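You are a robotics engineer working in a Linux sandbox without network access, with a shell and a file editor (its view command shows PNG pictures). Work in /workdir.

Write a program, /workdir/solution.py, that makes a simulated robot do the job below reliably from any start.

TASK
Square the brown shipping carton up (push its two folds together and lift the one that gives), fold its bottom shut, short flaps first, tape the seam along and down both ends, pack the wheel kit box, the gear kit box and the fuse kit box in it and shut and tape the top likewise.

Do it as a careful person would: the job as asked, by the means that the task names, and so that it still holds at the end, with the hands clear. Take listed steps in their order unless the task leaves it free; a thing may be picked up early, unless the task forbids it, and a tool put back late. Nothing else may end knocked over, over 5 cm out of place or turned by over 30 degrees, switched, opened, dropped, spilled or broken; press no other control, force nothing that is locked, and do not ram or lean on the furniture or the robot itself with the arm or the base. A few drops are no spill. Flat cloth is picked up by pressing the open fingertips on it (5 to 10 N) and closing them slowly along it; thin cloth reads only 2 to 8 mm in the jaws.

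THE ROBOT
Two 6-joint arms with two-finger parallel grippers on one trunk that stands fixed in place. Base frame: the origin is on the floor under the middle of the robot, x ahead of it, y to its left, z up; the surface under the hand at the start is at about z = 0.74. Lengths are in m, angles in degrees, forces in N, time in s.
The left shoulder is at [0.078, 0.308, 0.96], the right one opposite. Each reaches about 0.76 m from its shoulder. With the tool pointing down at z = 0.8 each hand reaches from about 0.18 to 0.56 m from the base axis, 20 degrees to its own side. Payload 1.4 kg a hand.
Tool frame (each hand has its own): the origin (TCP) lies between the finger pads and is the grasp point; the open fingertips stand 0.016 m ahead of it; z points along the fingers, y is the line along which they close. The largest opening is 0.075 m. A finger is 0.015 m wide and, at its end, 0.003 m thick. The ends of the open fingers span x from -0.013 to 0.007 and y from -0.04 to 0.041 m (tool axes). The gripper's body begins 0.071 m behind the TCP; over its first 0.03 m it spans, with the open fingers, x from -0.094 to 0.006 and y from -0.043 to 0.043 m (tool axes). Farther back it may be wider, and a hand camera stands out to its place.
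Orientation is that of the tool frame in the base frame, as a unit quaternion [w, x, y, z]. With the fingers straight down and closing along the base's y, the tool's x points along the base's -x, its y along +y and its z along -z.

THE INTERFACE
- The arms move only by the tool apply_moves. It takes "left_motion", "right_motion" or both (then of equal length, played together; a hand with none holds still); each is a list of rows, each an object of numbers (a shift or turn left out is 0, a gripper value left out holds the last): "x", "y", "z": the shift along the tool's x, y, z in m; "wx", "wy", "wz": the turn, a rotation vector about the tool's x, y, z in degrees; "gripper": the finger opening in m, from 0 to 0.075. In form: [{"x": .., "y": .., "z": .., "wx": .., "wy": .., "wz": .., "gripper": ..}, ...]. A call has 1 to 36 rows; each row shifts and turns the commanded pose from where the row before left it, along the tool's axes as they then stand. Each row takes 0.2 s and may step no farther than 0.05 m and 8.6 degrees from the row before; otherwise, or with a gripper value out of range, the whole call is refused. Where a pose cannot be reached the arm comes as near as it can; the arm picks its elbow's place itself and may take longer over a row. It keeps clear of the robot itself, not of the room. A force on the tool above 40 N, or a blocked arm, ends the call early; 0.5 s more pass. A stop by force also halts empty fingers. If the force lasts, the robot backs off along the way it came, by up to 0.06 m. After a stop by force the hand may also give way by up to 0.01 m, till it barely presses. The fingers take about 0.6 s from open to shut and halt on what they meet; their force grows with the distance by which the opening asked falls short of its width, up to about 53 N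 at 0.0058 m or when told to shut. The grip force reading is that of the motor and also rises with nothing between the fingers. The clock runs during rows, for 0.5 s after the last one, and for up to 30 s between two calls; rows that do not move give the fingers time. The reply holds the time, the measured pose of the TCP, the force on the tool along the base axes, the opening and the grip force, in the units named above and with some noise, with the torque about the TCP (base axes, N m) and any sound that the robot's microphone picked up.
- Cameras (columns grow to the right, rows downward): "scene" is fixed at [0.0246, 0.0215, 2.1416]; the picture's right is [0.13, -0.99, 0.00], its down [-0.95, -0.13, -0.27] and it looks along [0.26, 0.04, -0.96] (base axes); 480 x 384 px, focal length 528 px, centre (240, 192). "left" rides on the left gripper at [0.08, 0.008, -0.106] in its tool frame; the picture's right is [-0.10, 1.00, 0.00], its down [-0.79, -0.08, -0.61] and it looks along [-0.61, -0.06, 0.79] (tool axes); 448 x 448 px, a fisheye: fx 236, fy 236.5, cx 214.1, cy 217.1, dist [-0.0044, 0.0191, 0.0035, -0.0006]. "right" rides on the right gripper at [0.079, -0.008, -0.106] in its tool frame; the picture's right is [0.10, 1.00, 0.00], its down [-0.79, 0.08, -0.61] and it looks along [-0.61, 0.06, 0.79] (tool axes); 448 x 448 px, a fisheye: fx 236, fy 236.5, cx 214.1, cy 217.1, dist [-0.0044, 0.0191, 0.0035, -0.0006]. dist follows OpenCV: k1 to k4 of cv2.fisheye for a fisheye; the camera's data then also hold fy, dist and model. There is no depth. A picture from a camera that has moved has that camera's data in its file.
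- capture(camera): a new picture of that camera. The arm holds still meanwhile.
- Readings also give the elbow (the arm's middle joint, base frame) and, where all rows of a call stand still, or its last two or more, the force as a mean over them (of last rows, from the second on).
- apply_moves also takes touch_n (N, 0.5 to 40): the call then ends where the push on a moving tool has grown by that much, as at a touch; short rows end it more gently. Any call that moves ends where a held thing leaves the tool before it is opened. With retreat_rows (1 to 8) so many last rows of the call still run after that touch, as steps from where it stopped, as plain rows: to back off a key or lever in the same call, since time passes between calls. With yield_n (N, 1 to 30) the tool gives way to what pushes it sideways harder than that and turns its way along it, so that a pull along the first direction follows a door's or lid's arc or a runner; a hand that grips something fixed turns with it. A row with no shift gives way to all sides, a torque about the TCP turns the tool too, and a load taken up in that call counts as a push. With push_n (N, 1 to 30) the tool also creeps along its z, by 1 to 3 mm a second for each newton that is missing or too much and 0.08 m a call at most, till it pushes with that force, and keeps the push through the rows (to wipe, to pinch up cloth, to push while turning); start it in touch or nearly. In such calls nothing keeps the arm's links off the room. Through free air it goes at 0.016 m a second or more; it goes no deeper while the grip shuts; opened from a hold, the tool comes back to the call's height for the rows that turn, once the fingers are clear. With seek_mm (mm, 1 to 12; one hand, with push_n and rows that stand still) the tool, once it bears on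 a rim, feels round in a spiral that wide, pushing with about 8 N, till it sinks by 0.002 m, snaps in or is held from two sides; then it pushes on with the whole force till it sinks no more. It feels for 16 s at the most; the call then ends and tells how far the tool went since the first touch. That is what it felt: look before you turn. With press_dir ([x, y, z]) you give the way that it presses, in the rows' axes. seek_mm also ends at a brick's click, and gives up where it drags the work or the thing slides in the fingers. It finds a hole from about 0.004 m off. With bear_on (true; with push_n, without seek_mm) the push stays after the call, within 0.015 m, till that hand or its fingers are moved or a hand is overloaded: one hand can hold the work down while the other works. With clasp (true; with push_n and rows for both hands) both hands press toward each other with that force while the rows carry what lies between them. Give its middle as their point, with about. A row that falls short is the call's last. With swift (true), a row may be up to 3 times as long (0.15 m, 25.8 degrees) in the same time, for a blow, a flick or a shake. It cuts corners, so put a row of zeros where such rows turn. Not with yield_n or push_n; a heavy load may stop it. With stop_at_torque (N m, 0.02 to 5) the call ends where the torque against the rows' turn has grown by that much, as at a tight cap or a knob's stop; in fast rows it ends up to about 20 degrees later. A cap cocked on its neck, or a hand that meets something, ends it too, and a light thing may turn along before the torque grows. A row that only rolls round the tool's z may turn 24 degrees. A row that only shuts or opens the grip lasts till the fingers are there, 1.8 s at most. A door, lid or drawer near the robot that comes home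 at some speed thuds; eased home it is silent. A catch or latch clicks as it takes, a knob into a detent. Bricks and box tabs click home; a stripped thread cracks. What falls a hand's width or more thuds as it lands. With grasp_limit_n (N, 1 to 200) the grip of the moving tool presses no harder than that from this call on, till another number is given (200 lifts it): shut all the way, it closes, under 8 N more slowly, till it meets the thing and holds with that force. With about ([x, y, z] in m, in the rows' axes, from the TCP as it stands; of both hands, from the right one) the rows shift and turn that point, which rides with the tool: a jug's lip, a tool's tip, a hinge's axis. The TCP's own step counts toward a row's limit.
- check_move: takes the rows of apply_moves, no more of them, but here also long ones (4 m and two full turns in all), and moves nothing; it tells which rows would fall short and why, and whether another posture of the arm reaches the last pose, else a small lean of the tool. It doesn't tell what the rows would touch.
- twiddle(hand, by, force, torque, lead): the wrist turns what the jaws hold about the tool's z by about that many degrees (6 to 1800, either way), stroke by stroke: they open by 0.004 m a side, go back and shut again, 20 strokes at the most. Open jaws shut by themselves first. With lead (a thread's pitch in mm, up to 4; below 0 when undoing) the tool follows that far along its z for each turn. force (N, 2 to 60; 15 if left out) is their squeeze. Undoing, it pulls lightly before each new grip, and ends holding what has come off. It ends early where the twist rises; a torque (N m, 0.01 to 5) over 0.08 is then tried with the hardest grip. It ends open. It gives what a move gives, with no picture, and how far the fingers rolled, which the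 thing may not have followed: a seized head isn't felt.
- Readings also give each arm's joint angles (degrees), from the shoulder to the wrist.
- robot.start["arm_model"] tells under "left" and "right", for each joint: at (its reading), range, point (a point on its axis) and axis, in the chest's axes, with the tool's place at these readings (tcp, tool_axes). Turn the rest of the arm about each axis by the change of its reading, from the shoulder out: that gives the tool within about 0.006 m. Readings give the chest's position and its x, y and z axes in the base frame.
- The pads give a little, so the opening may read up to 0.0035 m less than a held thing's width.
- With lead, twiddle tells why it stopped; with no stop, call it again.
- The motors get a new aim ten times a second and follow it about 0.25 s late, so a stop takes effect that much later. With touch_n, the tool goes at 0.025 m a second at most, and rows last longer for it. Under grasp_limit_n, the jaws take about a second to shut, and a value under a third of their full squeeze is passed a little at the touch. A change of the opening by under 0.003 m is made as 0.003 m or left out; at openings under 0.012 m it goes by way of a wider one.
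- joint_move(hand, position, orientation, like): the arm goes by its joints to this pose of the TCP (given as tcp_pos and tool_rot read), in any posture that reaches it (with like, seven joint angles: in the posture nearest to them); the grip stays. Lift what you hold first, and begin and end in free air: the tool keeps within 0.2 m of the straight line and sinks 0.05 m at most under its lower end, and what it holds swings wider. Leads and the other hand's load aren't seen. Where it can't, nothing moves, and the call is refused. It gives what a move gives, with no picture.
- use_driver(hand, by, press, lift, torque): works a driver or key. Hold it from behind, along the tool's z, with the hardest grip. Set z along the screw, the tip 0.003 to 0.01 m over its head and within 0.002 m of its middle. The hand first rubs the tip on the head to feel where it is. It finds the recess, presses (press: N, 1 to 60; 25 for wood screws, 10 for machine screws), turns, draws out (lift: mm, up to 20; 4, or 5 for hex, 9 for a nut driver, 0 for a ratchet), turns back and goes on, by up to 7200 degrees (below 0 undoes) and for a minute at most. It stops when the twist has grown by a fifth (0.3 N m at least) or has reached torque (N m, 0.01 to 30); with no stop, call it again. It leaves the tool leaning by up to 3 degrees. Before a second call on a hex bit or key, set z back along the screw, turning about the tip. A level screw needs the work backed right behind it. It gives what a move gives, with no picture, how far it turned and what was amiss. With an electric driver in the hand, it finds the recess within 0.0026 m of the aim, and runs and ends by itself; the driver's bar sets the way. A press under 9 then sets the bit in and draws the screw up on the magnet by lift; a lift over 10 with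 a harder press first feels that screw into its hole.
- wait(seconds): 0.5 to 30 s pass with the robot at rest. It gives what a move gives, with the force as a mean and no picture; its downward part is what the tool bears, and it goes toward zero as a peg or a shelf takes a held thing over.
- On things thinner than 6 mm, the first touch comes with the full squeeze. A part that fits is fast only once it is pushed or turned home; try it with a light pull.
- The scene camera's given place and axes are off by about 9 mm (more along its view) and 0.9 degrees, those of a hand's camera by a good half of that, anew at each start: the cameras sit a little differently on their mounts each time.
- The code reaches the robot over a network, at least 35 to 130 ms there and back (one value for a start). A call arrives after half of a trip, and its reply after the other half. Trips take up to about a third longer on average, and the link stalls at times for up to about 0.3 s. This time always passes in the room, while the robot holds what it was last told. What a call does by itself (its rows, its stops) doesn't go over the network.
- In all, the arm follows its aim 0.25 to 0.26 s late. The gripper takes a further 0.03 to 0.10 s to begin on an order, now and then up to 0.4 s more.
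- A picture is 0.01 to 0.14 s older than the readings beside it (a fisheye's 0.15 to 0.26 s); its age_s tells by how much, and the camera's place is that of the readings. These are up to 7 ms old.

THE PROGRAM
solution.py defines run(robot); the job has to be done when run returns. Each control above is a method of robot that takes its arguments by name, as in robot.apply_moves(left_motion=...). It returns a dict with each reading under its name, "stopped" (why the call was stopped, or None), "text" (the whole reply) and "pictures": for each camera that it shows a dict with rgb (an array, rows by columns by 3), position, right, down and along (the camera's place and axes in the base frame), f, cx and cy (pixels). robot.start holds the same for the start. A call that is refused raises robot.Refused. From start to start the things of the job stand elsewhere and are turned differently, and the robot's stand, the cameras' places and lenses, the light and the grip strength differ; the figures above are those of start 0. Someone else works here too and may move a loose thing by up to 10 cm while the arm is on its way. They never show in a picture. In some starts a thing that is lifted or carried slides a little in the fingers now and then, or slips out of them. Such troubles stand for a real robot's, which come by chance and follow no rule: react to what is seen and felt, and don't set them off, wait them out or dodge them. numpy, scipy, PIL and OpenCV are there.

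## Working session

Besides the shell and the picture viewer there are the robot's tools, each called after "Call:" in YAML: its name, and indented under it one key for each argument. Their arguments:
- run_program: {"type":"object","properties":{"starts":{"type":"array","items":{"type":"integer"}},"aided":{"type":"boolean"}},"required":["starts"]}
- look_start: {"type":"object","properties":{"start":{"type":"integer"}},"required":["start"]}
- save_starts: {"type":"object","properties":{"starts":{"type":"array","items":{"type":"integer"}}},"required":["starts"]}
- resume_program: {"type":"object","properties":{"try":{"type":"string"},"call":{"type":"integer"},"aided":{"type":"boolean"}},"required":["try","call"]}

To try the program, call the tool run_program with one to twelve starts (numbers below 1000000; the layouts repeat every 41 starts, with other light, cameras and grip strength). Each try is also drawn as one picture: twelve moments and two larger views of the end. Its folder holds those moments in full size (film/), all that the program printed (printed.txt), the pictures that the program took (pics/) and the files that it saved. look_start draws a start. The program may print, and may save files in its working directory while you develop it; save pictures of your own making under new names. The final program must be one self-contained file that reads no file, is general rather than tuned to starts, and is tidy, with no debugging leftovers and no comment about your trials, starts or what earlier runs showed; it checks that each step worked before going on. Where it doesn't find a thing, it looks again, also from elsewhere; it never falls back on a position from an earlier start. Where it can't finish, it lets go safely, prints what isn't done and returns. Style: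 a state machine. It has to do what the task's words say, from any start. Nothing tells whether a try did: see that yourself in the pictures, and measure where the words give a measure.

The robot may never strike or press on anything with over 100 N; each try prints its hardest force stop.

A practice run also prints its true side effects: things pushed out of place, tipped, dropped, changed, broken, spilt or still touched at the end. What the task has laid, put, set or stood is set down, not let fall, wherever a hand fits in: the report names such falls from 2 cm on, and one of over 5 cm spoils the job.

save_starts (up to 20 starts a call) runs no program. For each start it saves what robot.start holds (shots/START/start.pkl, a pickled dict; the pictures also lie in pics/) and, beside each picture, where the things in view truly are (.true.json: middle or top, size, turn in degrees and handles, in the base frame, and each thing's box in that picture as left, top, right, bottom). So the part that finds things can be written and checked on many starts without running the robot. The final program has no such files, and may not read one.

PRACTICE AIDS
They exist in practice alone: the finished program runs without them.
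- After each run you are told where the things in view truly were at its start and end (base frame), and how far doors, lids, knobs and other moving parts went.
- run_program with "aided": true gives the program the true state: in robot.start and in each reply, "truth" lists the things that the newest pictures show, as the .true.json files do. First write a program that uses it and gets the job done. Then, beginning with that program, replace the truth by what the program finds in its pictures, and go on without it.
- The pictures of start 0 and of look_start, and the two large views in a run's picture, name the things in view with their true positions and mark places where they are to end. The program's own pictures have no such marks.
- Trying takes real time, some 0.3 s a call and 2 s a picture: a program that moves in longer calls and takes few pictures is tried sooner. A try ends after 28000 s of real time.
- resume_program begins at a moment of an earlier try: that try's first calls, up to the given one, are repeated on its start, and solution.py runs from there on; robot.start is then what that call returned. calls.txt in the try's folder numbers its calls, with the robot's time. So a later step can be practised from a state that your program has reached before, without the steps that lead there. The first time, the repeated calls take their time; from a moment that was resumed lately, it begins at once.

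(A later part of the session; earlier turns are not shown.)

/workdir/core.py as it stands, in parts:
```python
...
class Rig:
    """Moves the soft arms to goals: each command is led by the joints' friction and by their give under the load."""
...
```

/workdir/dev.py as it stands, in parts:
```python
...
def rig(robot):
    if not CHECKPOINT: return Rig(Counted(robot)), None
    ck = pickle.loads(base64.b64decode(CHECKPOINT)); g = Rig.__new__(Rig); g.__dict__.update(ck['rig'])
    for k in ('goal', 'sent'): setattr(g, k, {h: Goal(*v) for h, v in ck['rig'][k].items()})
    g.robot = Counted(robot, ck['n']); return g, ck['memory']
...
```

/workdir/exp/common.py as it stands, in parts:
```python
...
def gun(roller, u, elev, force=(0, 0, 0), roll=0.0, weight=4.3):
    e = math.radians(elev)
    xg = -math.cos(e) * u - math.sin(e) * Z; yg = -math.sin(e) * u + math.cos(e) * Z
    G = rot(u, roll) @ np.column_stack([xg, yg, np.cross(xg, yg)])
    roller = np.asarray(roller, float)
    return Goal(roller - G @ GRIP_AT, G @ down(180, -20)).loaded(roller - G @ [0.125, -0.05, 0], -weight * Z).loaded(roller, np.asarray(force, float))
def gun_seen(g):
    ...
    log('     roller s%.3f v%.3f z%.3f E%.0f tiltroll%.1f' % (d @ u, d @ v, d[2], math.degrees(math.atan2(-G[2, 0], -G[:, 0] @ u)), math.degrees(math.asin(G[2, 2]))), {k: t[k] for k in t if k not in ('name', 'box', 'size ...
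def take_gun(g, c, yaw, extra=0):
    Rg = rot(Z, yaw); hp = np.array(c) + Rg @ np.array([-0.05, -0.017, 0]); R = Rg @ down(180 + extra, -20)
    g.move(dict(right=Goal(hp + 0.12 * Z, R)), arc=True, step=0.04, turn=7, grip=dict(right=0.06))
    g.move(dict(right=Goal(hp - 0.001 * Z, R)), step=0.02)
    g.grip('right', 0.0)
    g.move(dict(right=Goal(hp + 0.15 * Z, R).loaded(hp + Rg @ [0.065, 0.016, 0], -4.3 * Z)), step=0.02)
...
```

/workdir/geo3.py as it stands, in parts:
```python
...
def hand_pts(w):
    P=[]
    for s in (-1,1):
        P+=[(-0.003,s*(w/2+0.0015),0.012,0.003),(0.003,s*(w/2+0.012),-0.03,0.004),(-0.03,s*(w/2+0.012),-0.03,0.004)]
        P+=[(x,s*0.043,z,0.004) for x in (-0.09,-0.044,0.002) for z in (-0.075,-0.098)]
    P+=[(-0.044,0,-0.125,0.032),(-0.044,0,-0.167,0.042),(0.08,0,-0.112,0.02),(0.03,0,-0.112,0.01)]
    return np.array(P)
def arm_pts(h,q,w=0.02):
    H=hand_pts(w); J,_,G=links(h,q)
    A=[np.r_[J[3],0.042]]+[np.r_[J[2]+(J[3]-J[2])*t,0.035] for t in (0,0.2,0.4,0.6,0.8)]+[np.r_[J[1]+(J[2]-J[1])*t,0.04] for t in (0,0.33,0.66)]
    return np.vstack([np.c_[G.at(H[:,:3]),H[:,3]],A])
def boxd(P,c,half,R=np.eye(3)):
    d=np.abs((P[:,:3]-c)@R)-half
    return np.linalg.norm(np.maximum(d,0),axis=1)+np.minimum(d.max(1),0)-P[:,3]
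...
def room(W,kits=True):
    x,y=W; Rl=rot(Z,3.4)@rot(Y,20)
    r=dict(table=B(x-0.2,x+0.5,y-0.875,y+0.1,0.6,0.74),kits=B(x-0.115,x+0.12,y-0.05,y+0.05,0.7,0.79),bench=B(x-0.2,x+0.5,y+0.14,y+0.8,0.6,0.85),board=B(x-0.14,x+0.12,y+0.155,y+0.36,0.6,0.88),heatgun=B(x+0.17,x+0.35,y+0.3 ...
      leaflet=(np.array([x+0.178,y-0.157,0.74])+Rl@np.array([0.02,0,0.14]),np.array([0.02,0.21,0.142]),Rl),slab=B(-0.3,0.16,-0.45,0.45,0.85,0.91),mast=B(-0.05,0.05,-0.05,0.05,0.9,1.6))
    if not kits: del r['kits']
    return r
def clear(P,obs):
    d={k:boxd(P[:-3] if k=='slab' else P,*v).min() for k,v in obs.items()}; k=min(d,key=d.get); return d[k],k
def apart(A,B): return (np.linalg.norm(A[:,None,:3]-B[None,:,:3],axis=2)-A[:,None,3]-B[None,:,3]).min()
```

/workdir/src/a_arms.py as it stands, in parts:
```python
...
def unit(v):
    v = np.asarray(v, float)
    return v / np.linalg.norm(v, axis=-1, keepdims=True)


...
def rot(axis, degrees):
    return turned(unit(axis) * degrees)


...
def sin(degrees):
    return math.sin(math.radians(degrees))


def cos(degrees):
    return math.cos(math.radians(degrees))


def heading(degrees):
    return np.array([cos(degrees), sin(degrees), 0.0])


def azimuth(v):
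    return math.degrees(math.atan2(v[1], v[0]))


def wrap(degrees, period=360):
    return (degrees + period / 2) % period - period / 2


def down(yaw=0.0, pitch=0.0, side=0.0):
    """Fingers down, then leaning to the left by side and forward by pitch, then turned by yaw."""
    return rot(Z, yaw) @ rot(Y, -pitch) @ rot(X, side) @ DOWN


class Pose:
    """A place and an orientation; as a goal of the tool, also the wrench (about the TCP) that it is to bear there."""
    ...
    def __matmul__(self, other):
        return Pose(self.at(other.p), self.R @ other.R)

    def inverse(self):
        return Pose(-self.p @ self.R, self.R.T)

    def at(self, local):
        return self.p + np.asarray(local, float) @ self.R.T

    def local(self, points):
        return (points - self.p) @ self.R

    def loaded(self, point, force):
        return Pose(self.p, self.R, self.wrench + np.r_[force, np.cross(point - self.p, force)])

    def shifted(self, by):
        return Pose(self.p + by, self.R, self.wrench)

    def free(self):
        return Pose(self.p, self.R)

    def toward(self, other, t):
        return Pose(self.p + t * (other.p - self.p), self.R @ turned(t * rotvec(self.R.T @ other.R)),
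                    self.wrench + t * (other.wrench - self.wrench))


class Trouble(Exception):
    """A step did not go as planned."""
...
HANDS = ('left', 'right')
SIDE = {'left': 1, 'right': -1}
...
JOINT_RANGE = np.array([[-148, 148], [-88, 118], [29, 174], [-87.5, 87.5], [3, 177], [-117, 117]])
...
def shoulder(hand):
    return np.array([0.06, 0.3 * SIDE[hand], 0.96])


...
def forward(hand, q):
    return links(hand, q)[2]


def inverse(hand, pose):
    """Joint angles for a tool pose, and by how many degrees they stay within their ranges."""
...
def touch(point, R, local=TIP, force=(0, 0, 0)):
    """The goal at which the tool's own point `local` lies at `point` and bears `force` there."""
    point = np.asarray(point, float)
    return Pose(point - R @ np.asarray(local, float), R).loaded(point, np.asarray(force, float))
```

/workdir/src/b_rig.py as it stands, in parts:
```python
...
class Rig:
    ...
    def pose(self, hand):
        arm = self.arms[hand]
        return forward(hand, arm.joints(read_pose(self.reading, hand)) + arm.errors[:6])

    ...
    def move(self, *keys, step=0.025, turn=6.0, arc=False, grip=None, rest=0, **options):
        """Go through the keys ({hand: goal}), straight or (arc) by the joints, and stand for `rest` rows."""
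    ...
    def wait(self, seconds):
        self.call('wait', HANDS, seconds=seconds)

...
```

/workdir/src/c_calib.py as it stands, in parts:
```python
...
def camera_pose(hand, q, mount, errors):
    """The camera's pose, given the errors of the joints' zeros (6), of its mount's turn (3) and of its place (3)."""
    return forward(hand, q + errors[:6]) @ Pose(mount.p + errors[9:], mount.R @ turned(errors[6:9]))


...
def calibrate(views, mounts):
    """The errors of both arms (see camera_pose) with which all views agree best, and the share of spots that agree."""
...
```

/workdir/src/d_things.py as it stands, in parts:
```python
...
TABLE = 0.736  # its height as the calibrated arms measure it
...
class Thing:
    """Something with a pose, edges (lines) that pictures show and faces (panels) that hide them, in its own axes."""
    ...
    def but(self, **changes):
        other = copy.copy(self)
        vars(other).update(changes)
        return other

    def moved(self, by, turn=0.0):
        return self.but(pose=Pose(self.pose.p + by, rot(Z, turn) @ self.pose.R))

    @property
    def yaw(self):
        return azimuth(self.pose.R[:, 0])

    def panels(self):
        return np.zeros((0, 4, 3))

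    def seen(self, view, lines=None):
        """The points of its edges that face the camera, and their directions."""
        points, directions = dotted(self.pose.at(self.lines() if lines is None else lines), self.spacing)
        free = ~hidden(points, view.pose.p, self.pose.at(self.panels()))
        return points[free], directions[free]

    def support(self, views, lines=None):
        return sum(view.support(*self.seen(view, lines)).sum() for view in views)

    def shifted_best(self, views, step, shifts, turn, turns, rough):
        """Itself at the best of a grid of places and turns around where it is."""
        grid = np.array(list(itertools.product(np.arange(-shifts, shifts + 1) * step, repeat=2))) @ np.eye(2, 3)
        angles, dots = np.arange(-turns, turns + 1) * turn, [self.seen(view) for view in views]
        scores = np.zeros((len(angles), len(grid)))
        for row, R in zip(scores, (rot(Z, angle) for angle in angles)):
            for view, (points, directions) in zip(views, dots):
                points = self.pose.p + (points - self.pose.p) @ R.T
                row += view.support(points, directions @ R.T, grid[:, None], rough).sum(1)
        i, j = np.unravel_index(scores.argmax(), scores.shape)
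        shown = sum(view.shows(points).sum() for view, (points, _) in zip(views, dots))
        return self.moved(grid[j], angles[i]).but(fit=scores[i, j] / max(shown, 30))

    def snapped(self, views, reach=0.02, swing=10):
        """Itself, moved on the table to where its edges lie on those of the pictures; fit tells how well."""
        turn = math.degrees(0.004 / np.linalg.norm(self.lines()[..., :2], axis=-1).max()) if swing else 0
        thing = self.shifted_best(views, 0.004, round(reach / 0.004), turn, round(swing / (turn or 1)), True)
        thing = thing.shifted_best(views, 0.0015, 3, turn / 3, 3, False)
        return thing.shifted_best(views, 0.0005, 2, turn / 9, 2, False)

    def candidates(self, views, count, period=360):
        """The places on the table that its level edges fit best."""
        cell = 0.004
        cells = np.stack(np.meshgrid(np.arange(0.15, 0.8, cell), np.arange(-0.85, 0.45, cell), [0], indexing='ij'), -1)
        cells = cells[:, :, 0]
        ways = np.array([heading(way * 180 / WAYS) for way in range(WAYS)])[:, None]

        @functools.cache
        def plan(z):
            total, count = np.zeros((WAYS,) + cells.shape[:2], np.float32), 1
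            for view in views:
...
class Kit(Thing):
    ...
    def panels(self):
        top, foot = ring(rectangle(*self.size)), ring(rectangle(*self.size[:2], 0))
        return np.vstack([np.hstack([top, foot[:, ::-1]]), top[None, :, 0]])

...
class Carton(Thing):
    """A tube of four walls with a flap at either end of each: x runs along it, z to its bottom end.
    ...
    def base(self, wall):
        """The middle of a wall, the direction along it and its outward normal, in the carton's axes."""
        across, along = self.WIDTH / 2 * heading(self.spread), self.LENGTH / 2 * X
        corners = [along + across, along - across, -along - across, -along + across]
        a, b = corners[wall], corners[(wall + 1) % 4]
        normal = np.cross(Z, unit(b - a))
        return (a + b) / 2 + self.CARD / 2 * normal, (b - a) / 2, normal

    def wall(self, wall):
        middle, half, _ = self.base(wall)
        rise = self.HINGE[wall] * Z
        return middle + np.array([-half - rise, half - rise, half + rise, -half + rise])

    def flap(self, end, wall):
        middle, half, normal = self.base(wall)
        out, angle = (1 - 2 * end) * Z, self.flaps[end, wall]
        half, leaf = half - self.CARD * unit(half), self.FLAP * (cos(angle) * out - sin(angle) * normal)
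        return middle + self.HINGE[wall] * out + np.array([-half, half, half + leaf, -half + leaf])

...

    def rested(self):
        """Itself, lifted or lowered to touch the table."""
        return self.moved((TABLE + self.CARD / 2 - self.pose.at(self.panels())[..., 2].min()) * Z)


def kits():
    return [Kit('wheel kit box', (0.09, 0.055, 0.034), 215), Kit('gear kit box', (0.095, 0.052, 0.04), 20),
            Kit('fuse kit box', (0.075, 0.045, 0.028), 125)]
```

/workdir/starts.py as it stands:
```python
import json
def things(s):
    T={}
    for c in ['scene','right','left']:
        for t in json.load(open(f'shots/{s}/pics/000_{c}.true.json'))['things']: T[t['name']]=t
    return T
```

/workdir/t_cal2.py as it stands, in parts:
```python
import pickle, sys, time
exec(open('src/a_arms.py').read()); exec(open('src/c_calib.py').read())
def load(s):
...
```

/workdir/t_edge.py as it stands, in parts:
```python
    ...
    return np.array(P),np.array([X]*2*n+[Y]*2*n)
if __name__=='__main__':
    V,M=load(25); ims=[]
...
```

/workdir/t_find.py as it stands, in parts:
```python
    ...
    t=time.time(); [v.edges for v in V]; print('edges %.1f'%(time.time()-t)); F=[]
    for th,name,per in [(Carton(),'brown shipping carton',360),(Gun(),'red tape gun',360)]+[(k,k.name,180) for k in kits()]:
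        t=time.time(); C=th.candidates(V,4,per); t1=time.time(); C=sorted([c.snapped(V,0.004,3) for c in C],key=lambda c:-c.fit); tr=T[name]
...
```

```bash
cd /workdir && python3 - <<'E'
s=open('src/a_arms.py').read()
s=s.replace("""        return Pose(self.at(other.p), self.R @ other.R)
""","""        return Pose(self.at(other.p), self.R @ other.R, (other.wrench.reshape(2, 3) @ self.R.T).ravel())

    def key(self, **goals):
        \"\"\"The hands' goals, given in these axes, in those of the base.\"\"\"
        return {hand: self @ goal for hand, goal in goals.items()}
""")
open('src/a_arms.py','w').write(s)
s=open('src/d_things.py').read()
s=s.replace("""    def rested(self):
""","""    @property
    def site(self):
        \"\"\"Level axes at its centre, with y along it to the robot's left.\"\"\"
        return Pose(self.pose.p, rot(Z, wrap(self.yaw - 90, 180)))

    @property
    def foot(self):
        \"\"\"The same axes on the table, under the middle of the front wall.\"\"\"
        return Pose(self.pose.at(self.base(3)[0]) * [1, 1, 0] + TABLE * Z, self.site.R)

    @property
    def turns(self):
        \"\"\"Quarter turns from lying on the front wall: 1 is bottom up, 3 upright.\"\"\"
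        return round(math.atan2(self.pose.R[2, 2], -self.pose.R[2, 1]) / (math.pi / 2)) % 4

    def upper(self, side):
        \"\"\"The index of the upper flap on that side (a direction in the axes of its site).\"\"\"
        return self.turns // 2, int(np.argmax([self.pose.R @ self.base(w)[2] @ self.site.R @ side for w in range(4)]))

    def folded(self, angle, *indices):
        flaps = self.flaps.copy()
        for index in indices:
            flaps[index] = angle
        return self.but(flaps=flaps)

    def opened(self, spread):
        \"\"\"Itself at another spread, with the front wall where it is.\"\"\"
        other = self.but(spread=spread)
        return other.moved(self.pose.R @ (self.base(3)[0] - other.base(3)[0]))

    def placed(self, place, yaw):
        return self.moved(np.r_[np.asarray(place)[:2] - self.pose.p[:2], 0], wrap(yaw - self.yaw, 180))

    def tipped(self, degrees):
        \"\"\"Itself, turned about its length so that the side toward the robot rises.\"\"\"
        return self.but(pose=Pose(self.pose.p, rot(self.site.R[:, 1], degrees) @ self.pose.R)).rested()

    def rested(self):
""")
open('src/d_things.py','w').write(s)
E
cat > src/e_skills.py <<'E'


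# ---------------------------------------------------------------- squaring the carton up and moving it

SHUT, OPEN = dict.fromkeys(HANDS, 0.0), dict.fromkeys(HANDS, 0.075)
TRAVEL = dict(arc=True, step=0.05, turn=8)


def reachable(*keys, margin=3):
    return all(inverse(hand, goal)[1] > margin for key in keys for hand, goal in key.items())


def raised(key, by):
    return {hand: goal.free().shifted(by * Z) for hand, goal in key.items()}


def pointing(hand, points):
    """The most upright way for the fingers to touch all of these points, or None."""
    for pitch in range(10, 56, 5):
        R = down(azimuth(np.mean(points, 0) - shoulder(hand)), pitch)
        if reachable(*({hand: touch(point, R)} for point in points), margin=12):
            return R


def slide(rig, carton, place, turn):
    """Press on the flat carton with the fingertips, slide it to the place and turn it."""
    way = heading(90 - turn / 2)
    arm = way * min(np.array([0.155, 0.095]) / np.maximum(np.abs(way @ carton.pose.R)[::2], 1e-6))

    def tracks(arms, turn):
        return {hand: [carton.moved(t * (place - carton.pose.p), t * turn).pose.at(arm @ carton.pose.R) + 0.003 * Z
                       for t in np.linspace(0, 1, 5)] for hand, arm in arms.items()}

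    place = np.r_[place[:2], carton.pose.p[2]]
    paths = tracks({'left': arm, 'right': -arm}, turn)
    if pointing('left', paths['left']) is None:
        paths, turn = tracks({'right': np.zeros(3)}, 0), 0
    tools = {hand: pointing(hand, path) for hand, path in paths.items()}
    if any(R is None for R in tools.values()):
        raise Trouble('the flat carton is out of reach')
    keys = [{hand: touch(paths[hand][k], R, force=7 * Z) for hand, R in tools.items()} for k in range(5)]
    rig.move(raised(keys[0], 0.05), grip=dict.fromkeys(tools, 0.0), **TRAVEL)
    rig.move(raised(keys[0], 0.005), *keys, step=0.012, turn=3, rest=1)
    rig.move(raised(keys[-1], 0.005), raised(keys[-1], 0.06))
    return carton.moved(place - carton.pose.p, turn)


def ridge(angle):
    """Where the fold that gives is, from the carton's foot, at that spread."""
    return np.array([0, -Carton.LENGTH / 2 - Carton.WIDTH * cos(angle), Carton.WIDTH * sin(angle)])


def block(lean, force, gap=0.0):
    """The left fingertips on the table, against the fold that stays down."""
    return touch((0, Carton.LENGTH / 2 + 0.003 + gap, 0), down(0, 0, -lean), force=(0, force, 5))


def prise(rig, carton, push):
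    """Push the two folds together and lift the right one."""
    def hands(angle, force, gap=0.0):
        tip = ridge(angle) - (0, 0.005 + gap, np.interp(angle, [0, 8, 90], [0, 0.003, 0.02]))
        tool = down(0, 0, np.interp(angle, [8, 45, 100], [-3, 5, 20]))
        return carton.foot.key(left=block(35 + max(angle - 30, 0) / 5, force, gap),
                               right=touch(tip, tool, force=(0, -force, 3 if angle == 0 else -1.5)))

    rig.move(raised(hands(0, 0, 0.012), 0.05), grip=SHUT, **TRAVEL)
    rig.move(raised(hands(0, 0, 0.012), 0.006), hands(0, 0, 0.012), hands(0, 6), hands(0, push), step=0.01, rest=2)
    rig.move(hands(8, push), hands(16, 0.8 * push), step=0.005)
    rig.move(hands(26, 10), hands(40, 6), *(hands(angle, 3.5) for angle in (55, 70, 85, 100)), step=0.012)
    rig.move(*(hands(angle, 0) for angle in (85, 70, 55, 40)), hands(30, 0, 0.02), step=0.02)
    rig.move(raised(hands(60, 0, 0.075), 0.04))
    return carton.opened(45)


def square(rig, carton, most, hold):
    """Straddle the upper right fold and bend the walls past square, since they spring back."""
    def fork(angle, effort=1.0):
        lead = min(0.012, 0.025 * cos(angle) / sin(angle)) - 0.003
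        tip = ridge(angle) + (0, lead, np.interp(angle, [70, 95], [-0.012, -0.02]))
        goal = touch(tip, down(0, 15, 25), (0, -0.03, 0.016),
                     -effort * np.interp(angle, [45, 70, 100, 135], [0, 2.5, 3.5, 2]) * Y)
        return goal.loaded(goal.at((0, 0.03, 0.016)), effort * np.interp(angle, [85, 105, 135], [0, 7, 6]) * Z)

    foot, first = carton.foot, carton.spread
    away = foot.key(left=block(48, 0, 0.012), right=fork(first, 0).shifted(-0.025 * Y))
    rig.move(raised(away, 0.06), grip={'left': 0.0, 'right': 0.06}, **TRAVEL)
    rig.move(raised(away, 0.006), foot.key(left=block(48, 0, 0.012), right=fork(first, 0).shifted(-0.012 * Y)),
             *(foot.key(left=block(48, 3), right=fork(a)) for a in np.linspace(first, 105, 7)), step=0.012)
    rig.move(foot.key(left=block(48, 0, 0.04).free().shifted(0.03 * Z)),
             foot.key(left=block(35, 0, 0.14).free().shifted(0.16 * Z)))
    rig.move(*(foot.key(right=fork(a)) for a in np.linspace(110, most, 5)), step=0.01)
    rig.wait(hold)
    rig.move(*(foot.key(right=fork(a, k)) for a, k in zip(np.linspace(most, 85, 7), np.linspace(0.7, 0, 7))), step=0.012)
    rig.move(foot.key(right=fork(85, 0).shifted((0, -0.03, 0.05))))
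    return carton.opened(90)


def clasp(site, point, pitch, gap=0.0, force=0.0):
    """The closed fingertips of both hands against the end walls, on either side of the point."""
    return site.key(**{hand: touch(point + side * (0.116 + gap) * Y, down(0, pitch, -38 * side), (-0.003, 0, 0.016),
                                   side * force * Y) for hand, side in SIDE.items()})


def tumble(rig, carton, place):
    """Lift the carton by its end walls, off its centre, so that it swings by a quarter turn, and set it down."""
    pivot = np.array([(-0.028, 0, 0), (-0.04, 0, -0.008), (-0.032, 0, 0)][carton.turns])
    after, site = carton.tipped(90).placed(place, 90), carton.site
    top = max(carton.tipped(a).pose.p[2] + (rot(Y, a) @ pivot)[2] for a in range(0, 91, 10)) + 0.012
    end = rot(Y, 90) @ pivot

    def aloft(t, height, pitch):
        between = site.toward(after.site, t)
        point = (pivot + t * (end - pivot)) * [1, 1, 0] + (height - between.p[2]) * Z
        return clasp(between, point, pitch, force=5.5)

    low = site.at(pivot)[2]
    rig.move(raised(clasp(site, pivot, 55, 0.04), 0.07), grip=SHUT, **TRAVEL)
    rig.move(clasp(site, pivot, 55, 0.02))
    rig.move(clasp(site, pivot, 55), aloft(0, low, 55), step=0.008)
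    rig.move(aloft(0.1, low + 0.4 * (top - low), 45), aloft(0.4, low + 0.8 * (top - low), 25), aloft(0.8, top, 0),
             aloft(1, top, -15), step=0.012, turn=4, rest=2)
    rig.move(clasp(after.site, end - 0.004 * Z, -15, force=5.5), clasp(after.site, end, -15, 0.003),
             clasp(after.site, end, -5, 0.025), step=0.008)
    rig.move(raised(clasp(after.site, end, 10, 0.05), 0.08))
    return after


def shift(rig, carton, place, yaw):
    """Take the standing carton by its end walls and slide it to the place and the direction."""
    after = carton.placed(place, yaw)
    sites = [carton.site.toward(after.site, t) for t in np.linspace(0, 1, 5)]
    pitch = next((p for p in range(20, 61, 5) if reachable(*(clasp(s, 0 * Z, p, 0.02) for s in sites), margin=8)), 45)
    rig.move(raised(clasp(sites[0], 0 * Z, pitch, 0.03), 0.08), grip=SHUT, **TRAVEL)
    rig.move(clasp(sites[0], 0 * Z, pitch, 0.02))
    rig.move(clasp(sites[0], 0 * Z, pitch), *(clasp(site, 0 * Z, pitch, force=6) for site in sites),
             clasp(sites[-1], 0 * Z, pitch, 0.02), step=0.008, turn=3)
    rig.move(raised(clasp(sites[-1], 0 * Z, pitch, 0.03), 0.08))
    return after


# ---------------------------------------------------------------- folding the flaps


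class Pusher:
    """A hand whose open fingertips stand side by side on a flap. It is called with a place (how far in from the
    hinge, how far above it) and the force (outward, upward) that the flap answers with, and gives the goal."""

    def __init__(self, hand, site, side, along=0.0):
        self.hand, self.site, self.side = hand, site, side
        self.hinge = side * (0.111 if side[1] else 0.077) + along * Y + (0.047 if side[1] else 0.051) * Z
        self.tilt = 14 * unit((self.hinge - site.local(shoulder(hand))) * [1, 1, 0]) @ np.cross(Z, side)
        self.lean = 35 if side[1] else 45

    def __call__(self, inward, up, out=0.0, lift=0.0, lean=None):
        tool = rot(self.side, self.tilt) @ down(azimuth(-self.side), lean or self.lean)
        point = self.hinge + up * Z + (0.003 - inward) * self.side
        return {self.hand: self.site @ touch(point, tool, (-0.01, 0, 0.016), out * self.side + lift * Z)}


def crease(rig, push, brace, stiffness=1.0):
    """Fold a flap down level while the other hand braces the wall opposite, and let it spring back."""
    strokes = [(0, 0.058, 1.5, 0), (0.02, 0.058, 4, 0), (0.04, 0.055, 7, 0), (0.05, 0.042, 4.5, 2),
               (0.058, 0.026, 3, 3), (0.06, 0.006, 1, 4)]
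    rig.move(push(-0.02, 0.058) | brace(-0.02, 0), step=0.02)
    rig.move(*(push(inward, up, stiffness * out, stiffness * lift) | brace(0, 0, stiffness * out)
               for inward, up, out, lift in strokes), step=0.01)
    rig.move(push(0.045, 0.05) | brace(0, 0), push(-0.01, 0.07) | brace(-0.02, 0), step=0.02)


def end_pushers(carton):
    return Pusher('left', carton.site, Y), Pusher('right', carton.site, -Y)


def crease_short(rig, carton, hand):
    push, brace = end_pushers(carton)[::SIDE[hand]]
    rig.move(raised(push(-0.035, 0.058) | brace(-0.035, 0), 0.05), grip=dict.fromkeys(HANDS, 0.055), **TRAVEL)
    crease(rig, push, brace)
    rig.move(push(-0.02, 0.11) | brace(-0.035, 0.07))
    return carton.folded(50, carton.upper(push.side))


def overfold_short(rig, carton, hold):
    """Bend both short flaps deep into the carton, so that they spring back no farther than to level."""
    left, right = end_pushers(carton)

    def both(*place, **lean):
        return left(*place, **lean) | right(*place, **lean)

    rig.move(both(0.01, 0.1), grip=dict.fromkeys(HANDS, 0.055), **TRAVEL)
    rig.move(both(0.02, 0.07), both(0.045, 0.045, 1, 1), both(0.058, 0, 0, 4), both(0.048, -0.035, -1, 4, lean=27),
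             both(0.03, -0.045, -3, 3, lean=20), both(0.018, -0.045, -5, 2, lean=20), step=0.01)
    rig.wait(hold)
    rig.move(both(0.045, -0.035, lean=27), both(0.058, 0), both(0.045, 0.05), both(0.01, 0.11), step=0.015)
    return carton.folded(90, carton.upper(Y), carton.upper(-Y))
E
```

```text
(no output)
```

```bash
cd /workdir && cat >> src/e_skills.py <<'E'


class Poker(Pusher):
    """The left hand at the far long flap, which it can only reach from the carton's end."""

    def __init__(self, site):
        super().__init__('left', site, X, 0.045)

    def __call__(self, inward, up, out=0.0, lift=0.0, lean=35):
        point = self.hinge + up * Z + (0.006 - inward) * X
        return self.site.key(left=touch(point, rot(Y, lean) @ down(-90, 42), force=(out, 0, lift)))


def crease_long(rig, carton, hand):
    push, brace = (Poker(carton.site), Pusher('right', carton.site, -X, 0.04))[::SIDE[hand]]
    rig.move(raised(push(-0.035, 0.058) | brace(-0.035, 0), 0.06), grip={'left': 0.0, 'right': 0.055}, **TRAVEL)
    crease(rig, push, brace, 1.4, 4)
    rig.move(push(-0.02, 0.11) | brace(-0.035, 0.07))
    return carton.folded(52, carton.upper(push.side))


def straddle(site, up, force=0.0):
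    """The left fingertips over the two long flaps, one on each."""
    return site.key(left=touch((0, 0.045, 0.051 + up), down(-90, 42), (0, 0, 0.014), force * Z))


def hold_shut(rig, carton):
    rig.move(straddle(carton.site, 0.09), grip={'left': 0.07}, **TRAVEL)
    rig.move(straddle(carton.site, 0.06), straddle(carton.site, 0.03, 3), straddle(carton.site, 0.004, 16), step=0.01)
    return carton.folded(90, carton.upper(X), carton.upper(-X))


# ---------------------------------------------------------------- the tape gun

TAPING_GRASP, TURNING_GRASP = Pose(Gun.GRIP, down(180, -20)), Pose(Gun.GRIP, down(0, 15))


def holding(pose, grasp, weight=4.3):
    return (pose @ grasp).loaded(pose.at(Gun.CENTRE), weight * Z * -1)


def take_gun(rig, gun, grasp):
    rig.move(raised({'right': gun.pose @ grasp}, 0.09), grip={'right': 0.06}, **TRAVEL)
    rig.move({'right': gun.pose @ grasp}, step=0.015, rest=2)
    if not 0.018 < rig.grip('right', 0.0) < 0.028:
        raise Trouble('the fingers missed the handle of the tape gun')


def lay_gun(rig, gun, grasp):
    rig.move({'right': holding(gun.pose.shifted(0.008 * Z), grasp)}, {'right': gun.pose @ grasp}, step=0.015, rest=2)
    rig.grip('right', 0.06)
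    rig.move(raised({'right': gun.pose @ grasp}, 0.1))


def turn_gun(rig, gun, after):
    take_gun(rig, gun, TURNING_GRASP)
    rig.move(*({'right': holding(pose.shifted(0.012 * Z), TURNING_GRASP)} for pose in (gun.pose, after.pose)), turn=4)
    lay_gun(rig, after, TURNING_GRASP)
    return after


def rolling(site, along, up, slope, out=0.0, lift=0.0):
    """The gun on the seam, with the roller at that place, the handle at that slope, and a force on the roller."""
    R = rot(X, slope) @ np.column_stack([-Y, Z, -X])
    roller = np.array([0, along, up])
    goal = holding(Pose(roller - R @ Gun.ROLLER, R), TAPING_GRASP)
    return site.key(right=goal.loaded(roller, np.array([0, out, lift])))


def tape(rig, carton):
    """Roll the tape up the far end, along the seam and down the near end, and cut it there."""
    site, end, top = carton.site, 0.123, 0.065
    roll, press = functools.partial(rolling, site), Poker(site)
    rig.move(roll(-end - 0.035, 0.09, 100), arc=True, step=0.04, turn=6)
    rig.move(roll(-end - 0.025, 0.005, 100), step=0.015, rest=1)
    rig.move(roll(-end, 0.005, 100), roll(-end, 0.005, 100, -6), roll(-end, 0.05, 100, -6), roll(-end, 0.062, 100, -3),
             roll(-0.11, 0.07, 98), roll(-0.094, 0.07, 95), roll(-0.092, top, 95, -1, 6), roll(-0.08, top, 90, -1, 8),
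             roll(-0.04, top, 75, 0, 8), step=0.005, turn=4)
    rig.move(straddle(site, 0.03))
    rig.move(press(-0.024, 0.04), grip={'left': 0.0})
    rig.move(press(0.018, 0.02), press(0.018, 0.003, 0, 16), step=0.012)
    rig.move(roll(0.04, top, 60, 0, 8), roll(0.1, top, 35, 0, 8), step=0.008, turn=4)
    rig.move(roll(0.115, top, 30, 0, 7), roll(0.125, top, 30, 0, 3), roll(0.132, 0.06, 30), roll(0.13, 0.035, 30),
             roll(end, 0.035, 30, 6), roll(end, -0.01, 30, 6), roll(end, -0.01, 57, 4), step=0.005, turn=4, rest=1)
    rig.move(roll(end + 0.04, 0, 55), step=0.008)
    rig.move(roll(end + 0.04, 0.12, 55), roll(-0.1, 0.12, 75))


# ---------------------------------------------------------------- the kit boxes


def grasp_of(kit, along=0.0, pitch=0.0, lean=0.0):
    """The tool's pose in the kit's own axes: across its width, near its top."""
    return Pose((along, 0, kit.size[2] - 0.007), down(0, pitch, lean))


def take_kit(rig, hand, kit, grasp):
    rig.move(raised({hand: kit.pose @ grasp}, 0.07), grip={hand: 0.075}, **TRAVEL)
    rig.move({hand: kit.pose @ grasp}, step=0.012, rest=2)
    if abs(rig.grip(hand, 0.0, 12) - kit.size[1]) > 0.006:
        raise Trouble('the fingers missed the ' + kit.name)


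def carried(pose, grasp, up):
    return (pose.shifted(up * Z) @ grasp).loaded(pose.p, -1.0 * Z)


def set_kit(rig, hand, kit, grasp, rise):
    rig.move({hand: carried(kit.pose, grasp, 0.01)}, step=0.015)
    rig.move({hand: (kit.pose @ grasp).loaded(kit.pose.p, 1.5 * Z)}, step=0.005, rest=2)
    rig.grip(hand, kit.size[1] + 0.006)
    rig.move(raised({hand: kit.pose @ grasp}, 0.035), step=0.012)
    rig.move(raised({hand: kit.pose @ grasp}, rise))
    return kit


def hand_over(rig, kit, place):
    """The left hand sets the kit down where the right one reaches it."""
    kit = kit.moved(0, wrap(kit.yaw + 60, 180) - 60 - kit.yaw)
    after = kit.but(pose=Pose((*place, TABLE), np.eye(3)))
    pitch = next((p for p in range(0, 31, 5) if reachable({'left': kit.pose.shifted(0.07 * Z) @ grasp_of(kit, 0, p)})), 30)
    grasp = grasp_of(kit, 0, pitch)
    take_kit(rig, 'left', kit, grasp)
    beside = Pose((kit.pose.p[0], min(kit.pose.p[1], place[1]), kit.pose.p[2]), kit.pose.R)
    rig.move(*({'left': carried(pose, grasp, 0.012)} for pose in (kit.pose, beside, after.pose)), step=0.02)
    return set_kit(rig, 'left', after, grasp, 0.1)


def stow(rig, kit, carton, berth):
    """The right hand sets the kit on the carton's floor."""
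    across, along, off, pitch = berth
    kit = kit.moved(0, wrap(kit.yaw, 180) - kit.yaw)
    after = kit.but(pose=carton.site @ Pose((across, along, -0.048), rot(Z, -90)))
    grasp = grasp_of(kit, off, pitch)
    take_kit(rig, 'right', kit, grasp)
    after = after.but(pose=after.pose @ Pose((0, 0, 0.002), rot(X, math.copysign(6, across))))
    rig.move({'right': carried(kit.pose, grasp, 0.195)})
    rig.move({'right': carried(after.pose, grasp, 0.19)})
    return set_kit(rig, 'right', after, grasp, 0.18)
E
python3 - <<'E'
s=open('/workdir/src/e_skills.py').read()
s=s.replace("def crease(rig, push, brace, stiffness=1.0):","def crease(rig, push, brace, stiffness, hold):")
s=s.replace("""               for inward, up, out, lift in strokes), step=0.01)
""","""               for inward, up, out, lift in strokes), step=0.01)
    rig.wait(hold)
""")
s=s.replace("    crease(rig, push, brace)\n","    crease(rig, push, brace, 1.0, 0.5)\n").replace("weight * Z * -1","-weight * Z")
open('/workdir/src/e_skills.py','w').write(s)
E
cat > src/f_job.py <<'E'


# ---------------------------------------------------------------- the job

SURVEY = {
    'left': [(22, 16, 136, -15, 45, 77), (16, 41, 49, 66, 58, 82), (-8, 2, 117, 65, 48, 97), (64, 1, 98, 78, 142, 82),
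             (69, -29, 108, 72, 130, 59), (47, 14, 123, 21, 131, -51), (41, 29, 93, 69, 91, -89), (-8, 23, 77, 69, 45, -59)],
    'right': [(39, -23, 120, 71, 141, 40), (-31, 0, 146, 9, 54, 84), (-30, 44, 73, 77, 58, 46), (-6, 43, 40, 79, 115, 37),
              (13, 30, 88, 79, 127, -56), (30, 4, 115, 58, 128, -90), (9, 17, 76, 75, 59, -69), (-38, 24, 80, 65, 77, -67)]}
BERTHS = [(0.034, 0.03, 0.022, -5), (-0.034, 0.0, 0.0, 0), (0.034, -0.06, -0.018, 25)]
SIGHT = unit([-0.12, 0, 1])


class Job:
    """The state machine. Each state is a method that returns the next one; `decide` picks it by what was last seen."""

    def __init__(self, robot):
        self.rig, self.tries = Rig(robot), collections.Counter()
        self.carton, self.gun, self.kits = Carton(), Gun(), kits()
        self.taped, self.packed = 0, 0

    def run(self):
        state = self.survey
        while state:
            state = state()

    def viewpoint(self, hand, target, yaw, pitch=45, distance=0.36):
        R = down(yaw, pitch)
        return {hand: Pose(target - R @ (self.rig.arms[hand].mount.p + distance * SIGHT), R)}

    def survey(self):
        rig, views = self.rig, []
        for pair in zip(*SURVEY.values()):
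            rig.move({hand: forward(hand, np.array(q, float)) for hand, q in zip(HANDS, pair)}, rest=1, **TRAVEL)
            views += [rig.view(hand) for hand in HANDS]
        errors, share = calibrate(views, {hand: arm.mount for hand, arm in rig.arms.items()})
        for hand, arm in rig.arms.items():
            arm.errors = errors[hand]
        for view in views:
            view.pose = camera_pose(view.hand, view.q, rig.arms[view.hand].mount, errors[view.hand])
        self.carton, self.gun, *self.kits = (thing.found(views) for thing in (self.carton, self.gun, *self.kits))
        self.mat, self.gun_home = np.median([kit.pose.p for kit in self.kits], 0), self.gun
        return self.look

    def place(self, step):
        x, y, _ = self.mat
        return np.array({'spin': (x - 0.07, y - 0.35), 'square': (np.clip(x - 0.02, 0.38, 0.47), y - 0.385),
                         'tumble': (np.clip(x - 0.03, 0.37, 0.47), min(y - 0.24, -0.06)),
                         'fold': (np.clip(x - 0.04, 0.39, 0.46), min(y - 0.22, -0.05)),
                         'tape': (np.clip(x - 0.06, 0.41, 0.47), min(y - 0.23, -0.11)),
                         'pack': (np.clip(x - 0.04, 0.39, 0.46), min(y - 0.34, -0.17)),
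                         'stage': (max(x - 0.12, 0.33), min(y - 0.12, 0.06))}[step])

    def astray(self, step, yaw, distance=0.02, turn=5):
        return (np.linalg.norm(self.carton.pose.p[:2] - self.place(step)) > distance
                or abs(wrap(self.carton.yaw - yaw, 360 if self.carton.spread < 10 else 180)) > turn)

    def look(self):
        centre = self.carton.pose.p
        self.rig.move(self.viewpoint('left', centre, -50) | self.viewpoint('right', centre, 55), grip=OPEN, rest=1, **TRAVEL)
        self.carton = self.carton.refined([self.rig.view(hand) for hand in HANDS])
        return self.decide

    def decide(self):
        carton = self.carton
        if carton.spread < 10:
            return self.lay if self.astray('square', 90) else self.open
        if carton.turns == 0 and abs(carton.spread - 90) > 5:
            return self.square
        if self.taped == 2:
            return self.finish
        if carton.turns != (1, 3)[self.taped]:
            return self.tumble
        if self.taped and self.packed < 3:
            return self.pack
        return self.fold_short if min(carton.flaps[carton.upper(side)] for side in (Y, -Y)) < 83 else self.fold_long

    def lay(self):
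        turn = wrap(90 - self.carton.yaw)
        self.carton = slide(self.rig, self.carton, self.place('spin' if abs(turn) > 40 else 'square'), np.clip(turn, -40, 40))
        return self.look

    def open(self):
        self.tries['open'] += 1
        self.carton = prise(self.rig, self.carton, min(21 + 4 * self.tries['open'], 33))
        return self.look

    def square(self):
        self.tries['square'] += 1
        self.carton = square(self.rig, self.carton, 135, 3 * self.tries['square'])
        return self.look

    def tumble(self):
        if self.carton.turns == 1 and self.astray('tumble', 90, 0.05, 12):
            self.carton = shift(self.rig, self.carton, self.place('tumble'), 90)
        else:
            self.carton = tumble(self.rig, self.carton, self.place(('fold', 'tumble', 'pack')[self.carton.turns]))
        return self.look

    def pack(self):
        kit = self.kits[self.packed]
        if np.linalg.norm(kit.pose.p[:2] - self.place('stage')) > 0.04:
            self.rig.move(self.viewpoint('left', kit.pose.p, -20, 20, 0.28), grip=OPEN, rest=1, **TRAVEL)
            kit = kit.refined([self.rig.view('left')])
            self.kits[self.packed] = hand_over(self.rig, kit, self.place('stage'))
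        else:
            self.rig.move(self.viewpoint('left', kit.pose.p, -90, 30), grip=OPEN, rest=1, **TRAVEL)
            kit = kit.refined([self.rig.view('left')])
            self.kits[self.packed] = stow(self.rig, kit, self.carton, BERTHS[self.packed])
            self.packed += 1
        return self.look

    def fold_short(self):
        carton = self.carton
        fresh = [hand for hand in HANDS if carton.flaps[carton.upper(SIDE[hand] * Y)] < 30]
        if self.astray('fold', 90, 0.04, 10):
            self.carton = shift(self.rig, carton, self.place('fold'), 90)
        elif fresh:
            self.carton = crease_short(self.rig, carton, fresh[-1])
        else:
            self.carton = overfold_short(self.rig, carton, 8)
        return self.look

    def fold_long(self):
        carton = self.carton
        fresh = [hand for hand in HANDS if carton.flaps[carton.upper(SIDE[hand] * X)] < 35]
        if self.astray('tape', 125, 0.025, 7):
            self.carton = shift(self.rig, carton, self.place('tape'), 125)
        elif fresh:
            self.carton = crease_long(self.rig, carton, fresh[-1])
        else:
            return self.tape
        return self.look

    def find_gun(self):
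        target = self.gun.pose.at((-0.02, 0, 0))
        yaw = azimuth(target - shoulder('right'))
        self.rig.move(self.viewpoint('right', target, yaw, 10, 0.3), grip={'right': 0.075}, rest=1, **TRAVEL)
        self.gun = self.gun.refined([self.rig.view('right')])

    def tape(self):
        rig = self.rig
        self.carton = hold_shut(rig, self.carton)
        self.find_gun()
        if not reachable({'right': self.gun.pose @ TAPING_GRASP}):
            turned_guns = (self.gun.moved(0, turn) for turn in range(5, 120, 5))
            self.gun = turn_gun(rig, self.gun, next(g for g in turned_guns if reachable({'right': g.pose @ TAPING_GRASP}, margin=9)))
            self.find_gun()
        take_gun(rig, self.gun, TAPING_GRASP)
        above = {'right': holding(self.gun.pose.shifted(0.15 * Z), TAPING_GRASP)}
        rig.move(above, step=0.02)
        tape(rig, self.carton)
        rig.move(above, arc=True, step=0.04, turn=6)
        lay_gun(rig, self.gun, TAPING_GRASP)
        rig.move(raised({'left': rig.goal('left')}, 0.05))
        self.taped += 1
        return self.look

    def finish(self):
        if abs(wrap(self.gun.yaw - self.gun_home.yaw)) > 15:
            self.find_gun()
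            self.gun = turn_gun(self.rig, self.gun, self.gun_home)


def run(robot):
    Job(robot).run()
E
cat > dry2.py <<'E'
"""kinematic dry run of the job over layouts: reach and clearance per skill"""
import sys, pickle, glob, inspect, starts
for _f in sorted(glob.glob('src/?_*.py')): exec(compile(open(_f).read(),_f,'exec'))
exec(open('geo3.py').read().replace('0.043,z,0.004','0.040,z,0.003'))
SK=('slide','prise','square','tumble','shift','crease_short','overfold_short','crease_long','hold_shut','turn_gun','take_gun','lay_gun','tape','hand_over','stow','look','find_gun','survey','pack')
class Stub:
    def __init__(s,n): s.start=pickle.load(open('shots/%d/start.pkl'%n,'rb'))
def where():
    f=sys._getframe(2); line=None
    while f:
        if f.f_code.co_name in SK: return '%s:%d'%(f.f_code.co_name,f.f_lineno)
        f=f.f_back
def gun_pts(P):
    L=[(x,-0.017,0,0.016) for x in (-0.14,-0.11,-0.08,-0.05)]+[(0.036+0.04*cos(a),0.009+0.04*sin(a),z,0.015) for a in range(0,360,45) for z in (-0.012,0.012)]+[(0.14,-0.0505,z,0.012) for z in (-0.015,0.015)]+[(0.12,-0.025,z,0.01) for z in (-0.018,0.018)]
    L=np.array(L); return np.c_[P.at(L[:,:3]),L[:,3]]
def panel_d(P,panels):
    out=[]
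    for q in panels:
        a,b=q[1]-q[0],q[3]-q[0]; R=np.column_stack([unit(a),unit(b),unit(np.cross(a,b))])
        out.append(boxd(P,q.mean(0),np.array([np.linalg.norm(a)/2,np.linalg.norm(b)/2,0.0015]),R).min())
    return min(out)
def note(kind,v,extra=''):
    k=(note.at,kind)
    if k not in OUT or v<OUT[k][0]: OUT[k]=(v,extra)
def orders(self,goals):
    out=[self.order]; note.at=where()
    for g in goals:
        q,m=inverse(self.hand,g); lim=np.minimum(q-JOINT_RANGE[:,0],JOINT_RANGE[:,1]-q)
        note('reach '+self.hand[0],m,'J%d'%(lim.argmin()+1) if lim.min()<=m+1e-9 else 'len'); out.append(Order(g,q,np.zeros(6),g))
    return out
def send(self,orders,options):
    note.at=where(); S=self.secs=getattr(self,'secs',0)+0.6+0.2*len(next(iter(orders.values())))
    free=sys._getframe(1).f_locals['arc'] or note.at.startswith(('stow','hand_over'))
    C=JOB.carton.pose.at(JOB.carton.panels())+0.004*Z
    for row in zip(*orders.values()):
        for h,o in zip(orders,row): self.arms[h].order=o
        P={h:arm_pts(h,inverse(h,a.order.goal)[0],a.opening if a.opening else HELD.get(h,0))+[0,0,0.004,0] for h,a in self.arms.items()}
        G=None
        if HELD.get('gun') is not None: G=gun_pts(self.goal('right')@HELD['gun'].inverse())+[0,0,0.004,0]
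        for h in orders:
            obs=dict(OBS); 
            if JOB.packed==3 or (h=='left' and note.at.startswith(('hand_over','pack'))): obs.pop('kits')
            d,k=clear(P[h][[1,2,3,4,5,6,7,8,10,11,12,13,14,15,16,17]+list(range(18,len(P[h])))],obs); note('room '+h[0],1000*d,k)
            if free: note('carton '+h[0],1000*panel_d(P[h],C))
            if G is None: note('gun '+h[0],1000*apart(P[h],gun_pts(JOB.gun.pose)+[0,0,0.004,0])) if 'gun' not in note.at else 0
        if G is not None:
            obs=dict(OBS); obs.pop('table')
            if JOB.packed==3: obs.pop('kits')
            d,k=clear(np.vstack([G,G[:3]]),obs); note('gunroom',1000*d,k); note('gunleft',1000*apart(G,P['left']))
            if free: note('guncarton',1000*panel_d(G,C))
        note('arms',1000*apart(P['left'],P['right']))
def grip(self,hand,opening,limit=200):
    self.arms[hand].opening=opening; f=sys._getframe(1)
    if f.f_code.co_name=='take_gun': HELD['gun']=f.f_locals['grasp']; HELD[hand]=0.022
    elif f.f_code.co_name=='take_kit': HELD[hand]=f.f_locals['kit'].size[1]
    elif opening: HELD.pop('gun',None); HELD.pop(hand,None)
    return HELD.get(hand,opening)
Arm.orders=orders; Rig.send=send; Rig.grip=grip; Rig.wait=lambda s,t:setattr(s,'secs',s.secs+t); Rig.view=lambda s,h:None
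Thing.refined=Carton.refined=Kit.refined=Gun.refined=lambda s,*a,**k:s
def survey(self):
    for pair in zip(*SURVEY.values()): self.rig.move({hand: forward(hand, np.array(q, float)) for hand, q in zip(HANDS, pair)}, **TRAVEL)
    self.mat,self.gun_home=np.r_[W,0],self.gun; return self.look
Job.survey=survey
LIM={'reach':2,'room':8,'carton':4,'gun':8,'gunroom':10,'gunleft':5,'guncarton':10,'arms':15}
def one(n):
    global OUT,JOB,OBS,HELD,W
    T=starts.things(n); W=T['wheel kit box']['centre'][:2]; OBS=room(W); OUT={}; HELD={}; JOB=Job(Stub(n))
    c=T['brown shipping carton']; u=heading(c['yaw']+180)
    JOB.carton=JOB.carton.moved((np.array(c['centre'])-0.075*u)*[1,1,0],c['yaw']+90)
    g=T.get('red tape gun',dict(centre=[W[0]+0.04,W[1]-0.71,0],yaw=10)); JOB.gun=JOB.gun.moved(np.array(g['centre'])*[1,1,0],g['yaw'])
    JOB.kits=[k.moved(np.array(T[k.name]['centre'])*[1,1,0],-90) for k in JOB.kits]
    state=JOB.survey; k=0
    try:
        while state and k<200: state=state(); k+=1
        if k==200: OUT[('loop','reach')]=(-99,'')
    except (Trouble,StopIteration) as e: OUT[(repr(e),'reach')]=(-99,'')
    return n,W,JOB.rig.secs,{k:v for k,v in OUT.items() if v[0]<LIM[k[1].split()[0]]}
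if __name__=='__main__':
    import multiprocessing
    N=list(range(40)) if sys.argv[1]=='all' else [int(a) for a in sys.argv[1].split(',')]
    ALL=collections.defaultdict(list); secs=[]
    for n,W,t,bad in multiprocessing.Pool(2).imap(one,N):
        secs.append(t)
        for k,v in bad.items(): ALL[k].append((v[0],n,v[1]))
    print('secs',min(secs),max(secs))
    for k,L in ALL.items():
        if len(sys.argv)>2 and not re.match(sys.argv[2],k[0]): continue
        L.sort(); print('%-18s %-9s n=%d '%(*k,len(L)),' '.join('s%d:%.0f%s'%(n,v,e) for v,n,e in L[:4]))
E
export OMP_NUM_THREADS=1; time python3 dry2.py 32,6,14,19,2,28,25,8; python3 -c "
import starts
for n in (32,6,14,19,2,28,25,8): print(n,starts.things(n)['wheel kit box']['centre'][:2],end='; ')"
```

```text
32 [0.425, 0.185]; 6 [0.375, 0.235]; 14 [0.475, 0.085]; 19 [0.575, 0.135]; 2 [0.525, 0.085]; 28 [0.475, 0.085]; 25 [0.475, 0.185]; 8 [0.525, 0.235]; multiprocessing.pool.RemoteTraceback: 
"""
Traceback (most recent call last):
  File "/workdir/dry2.py", line 68, in one
    c=T['brown shipping carton']; u=heading(c['yaw']+180)
      ~^^^^^^^^^^^^^^^^^^^^^^^^^
KeyError: 'brown shipping carton'
"""

The above exception was the direct cause of the following exception:

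Traceback (most recent call last):
  File "/workdir/dry2.py", line 82, in <module>
    for n,W,t,bad in multiprocessing.Pool(2).imap(one,N):
                     ~~~~~~~~~~~~~~~~~~~~~~~~~~~~^^^^^^^
KeyError: 'brown shipping carton'

real	0m9.369s
user	0m17.765s
sys	0m0.122s
```

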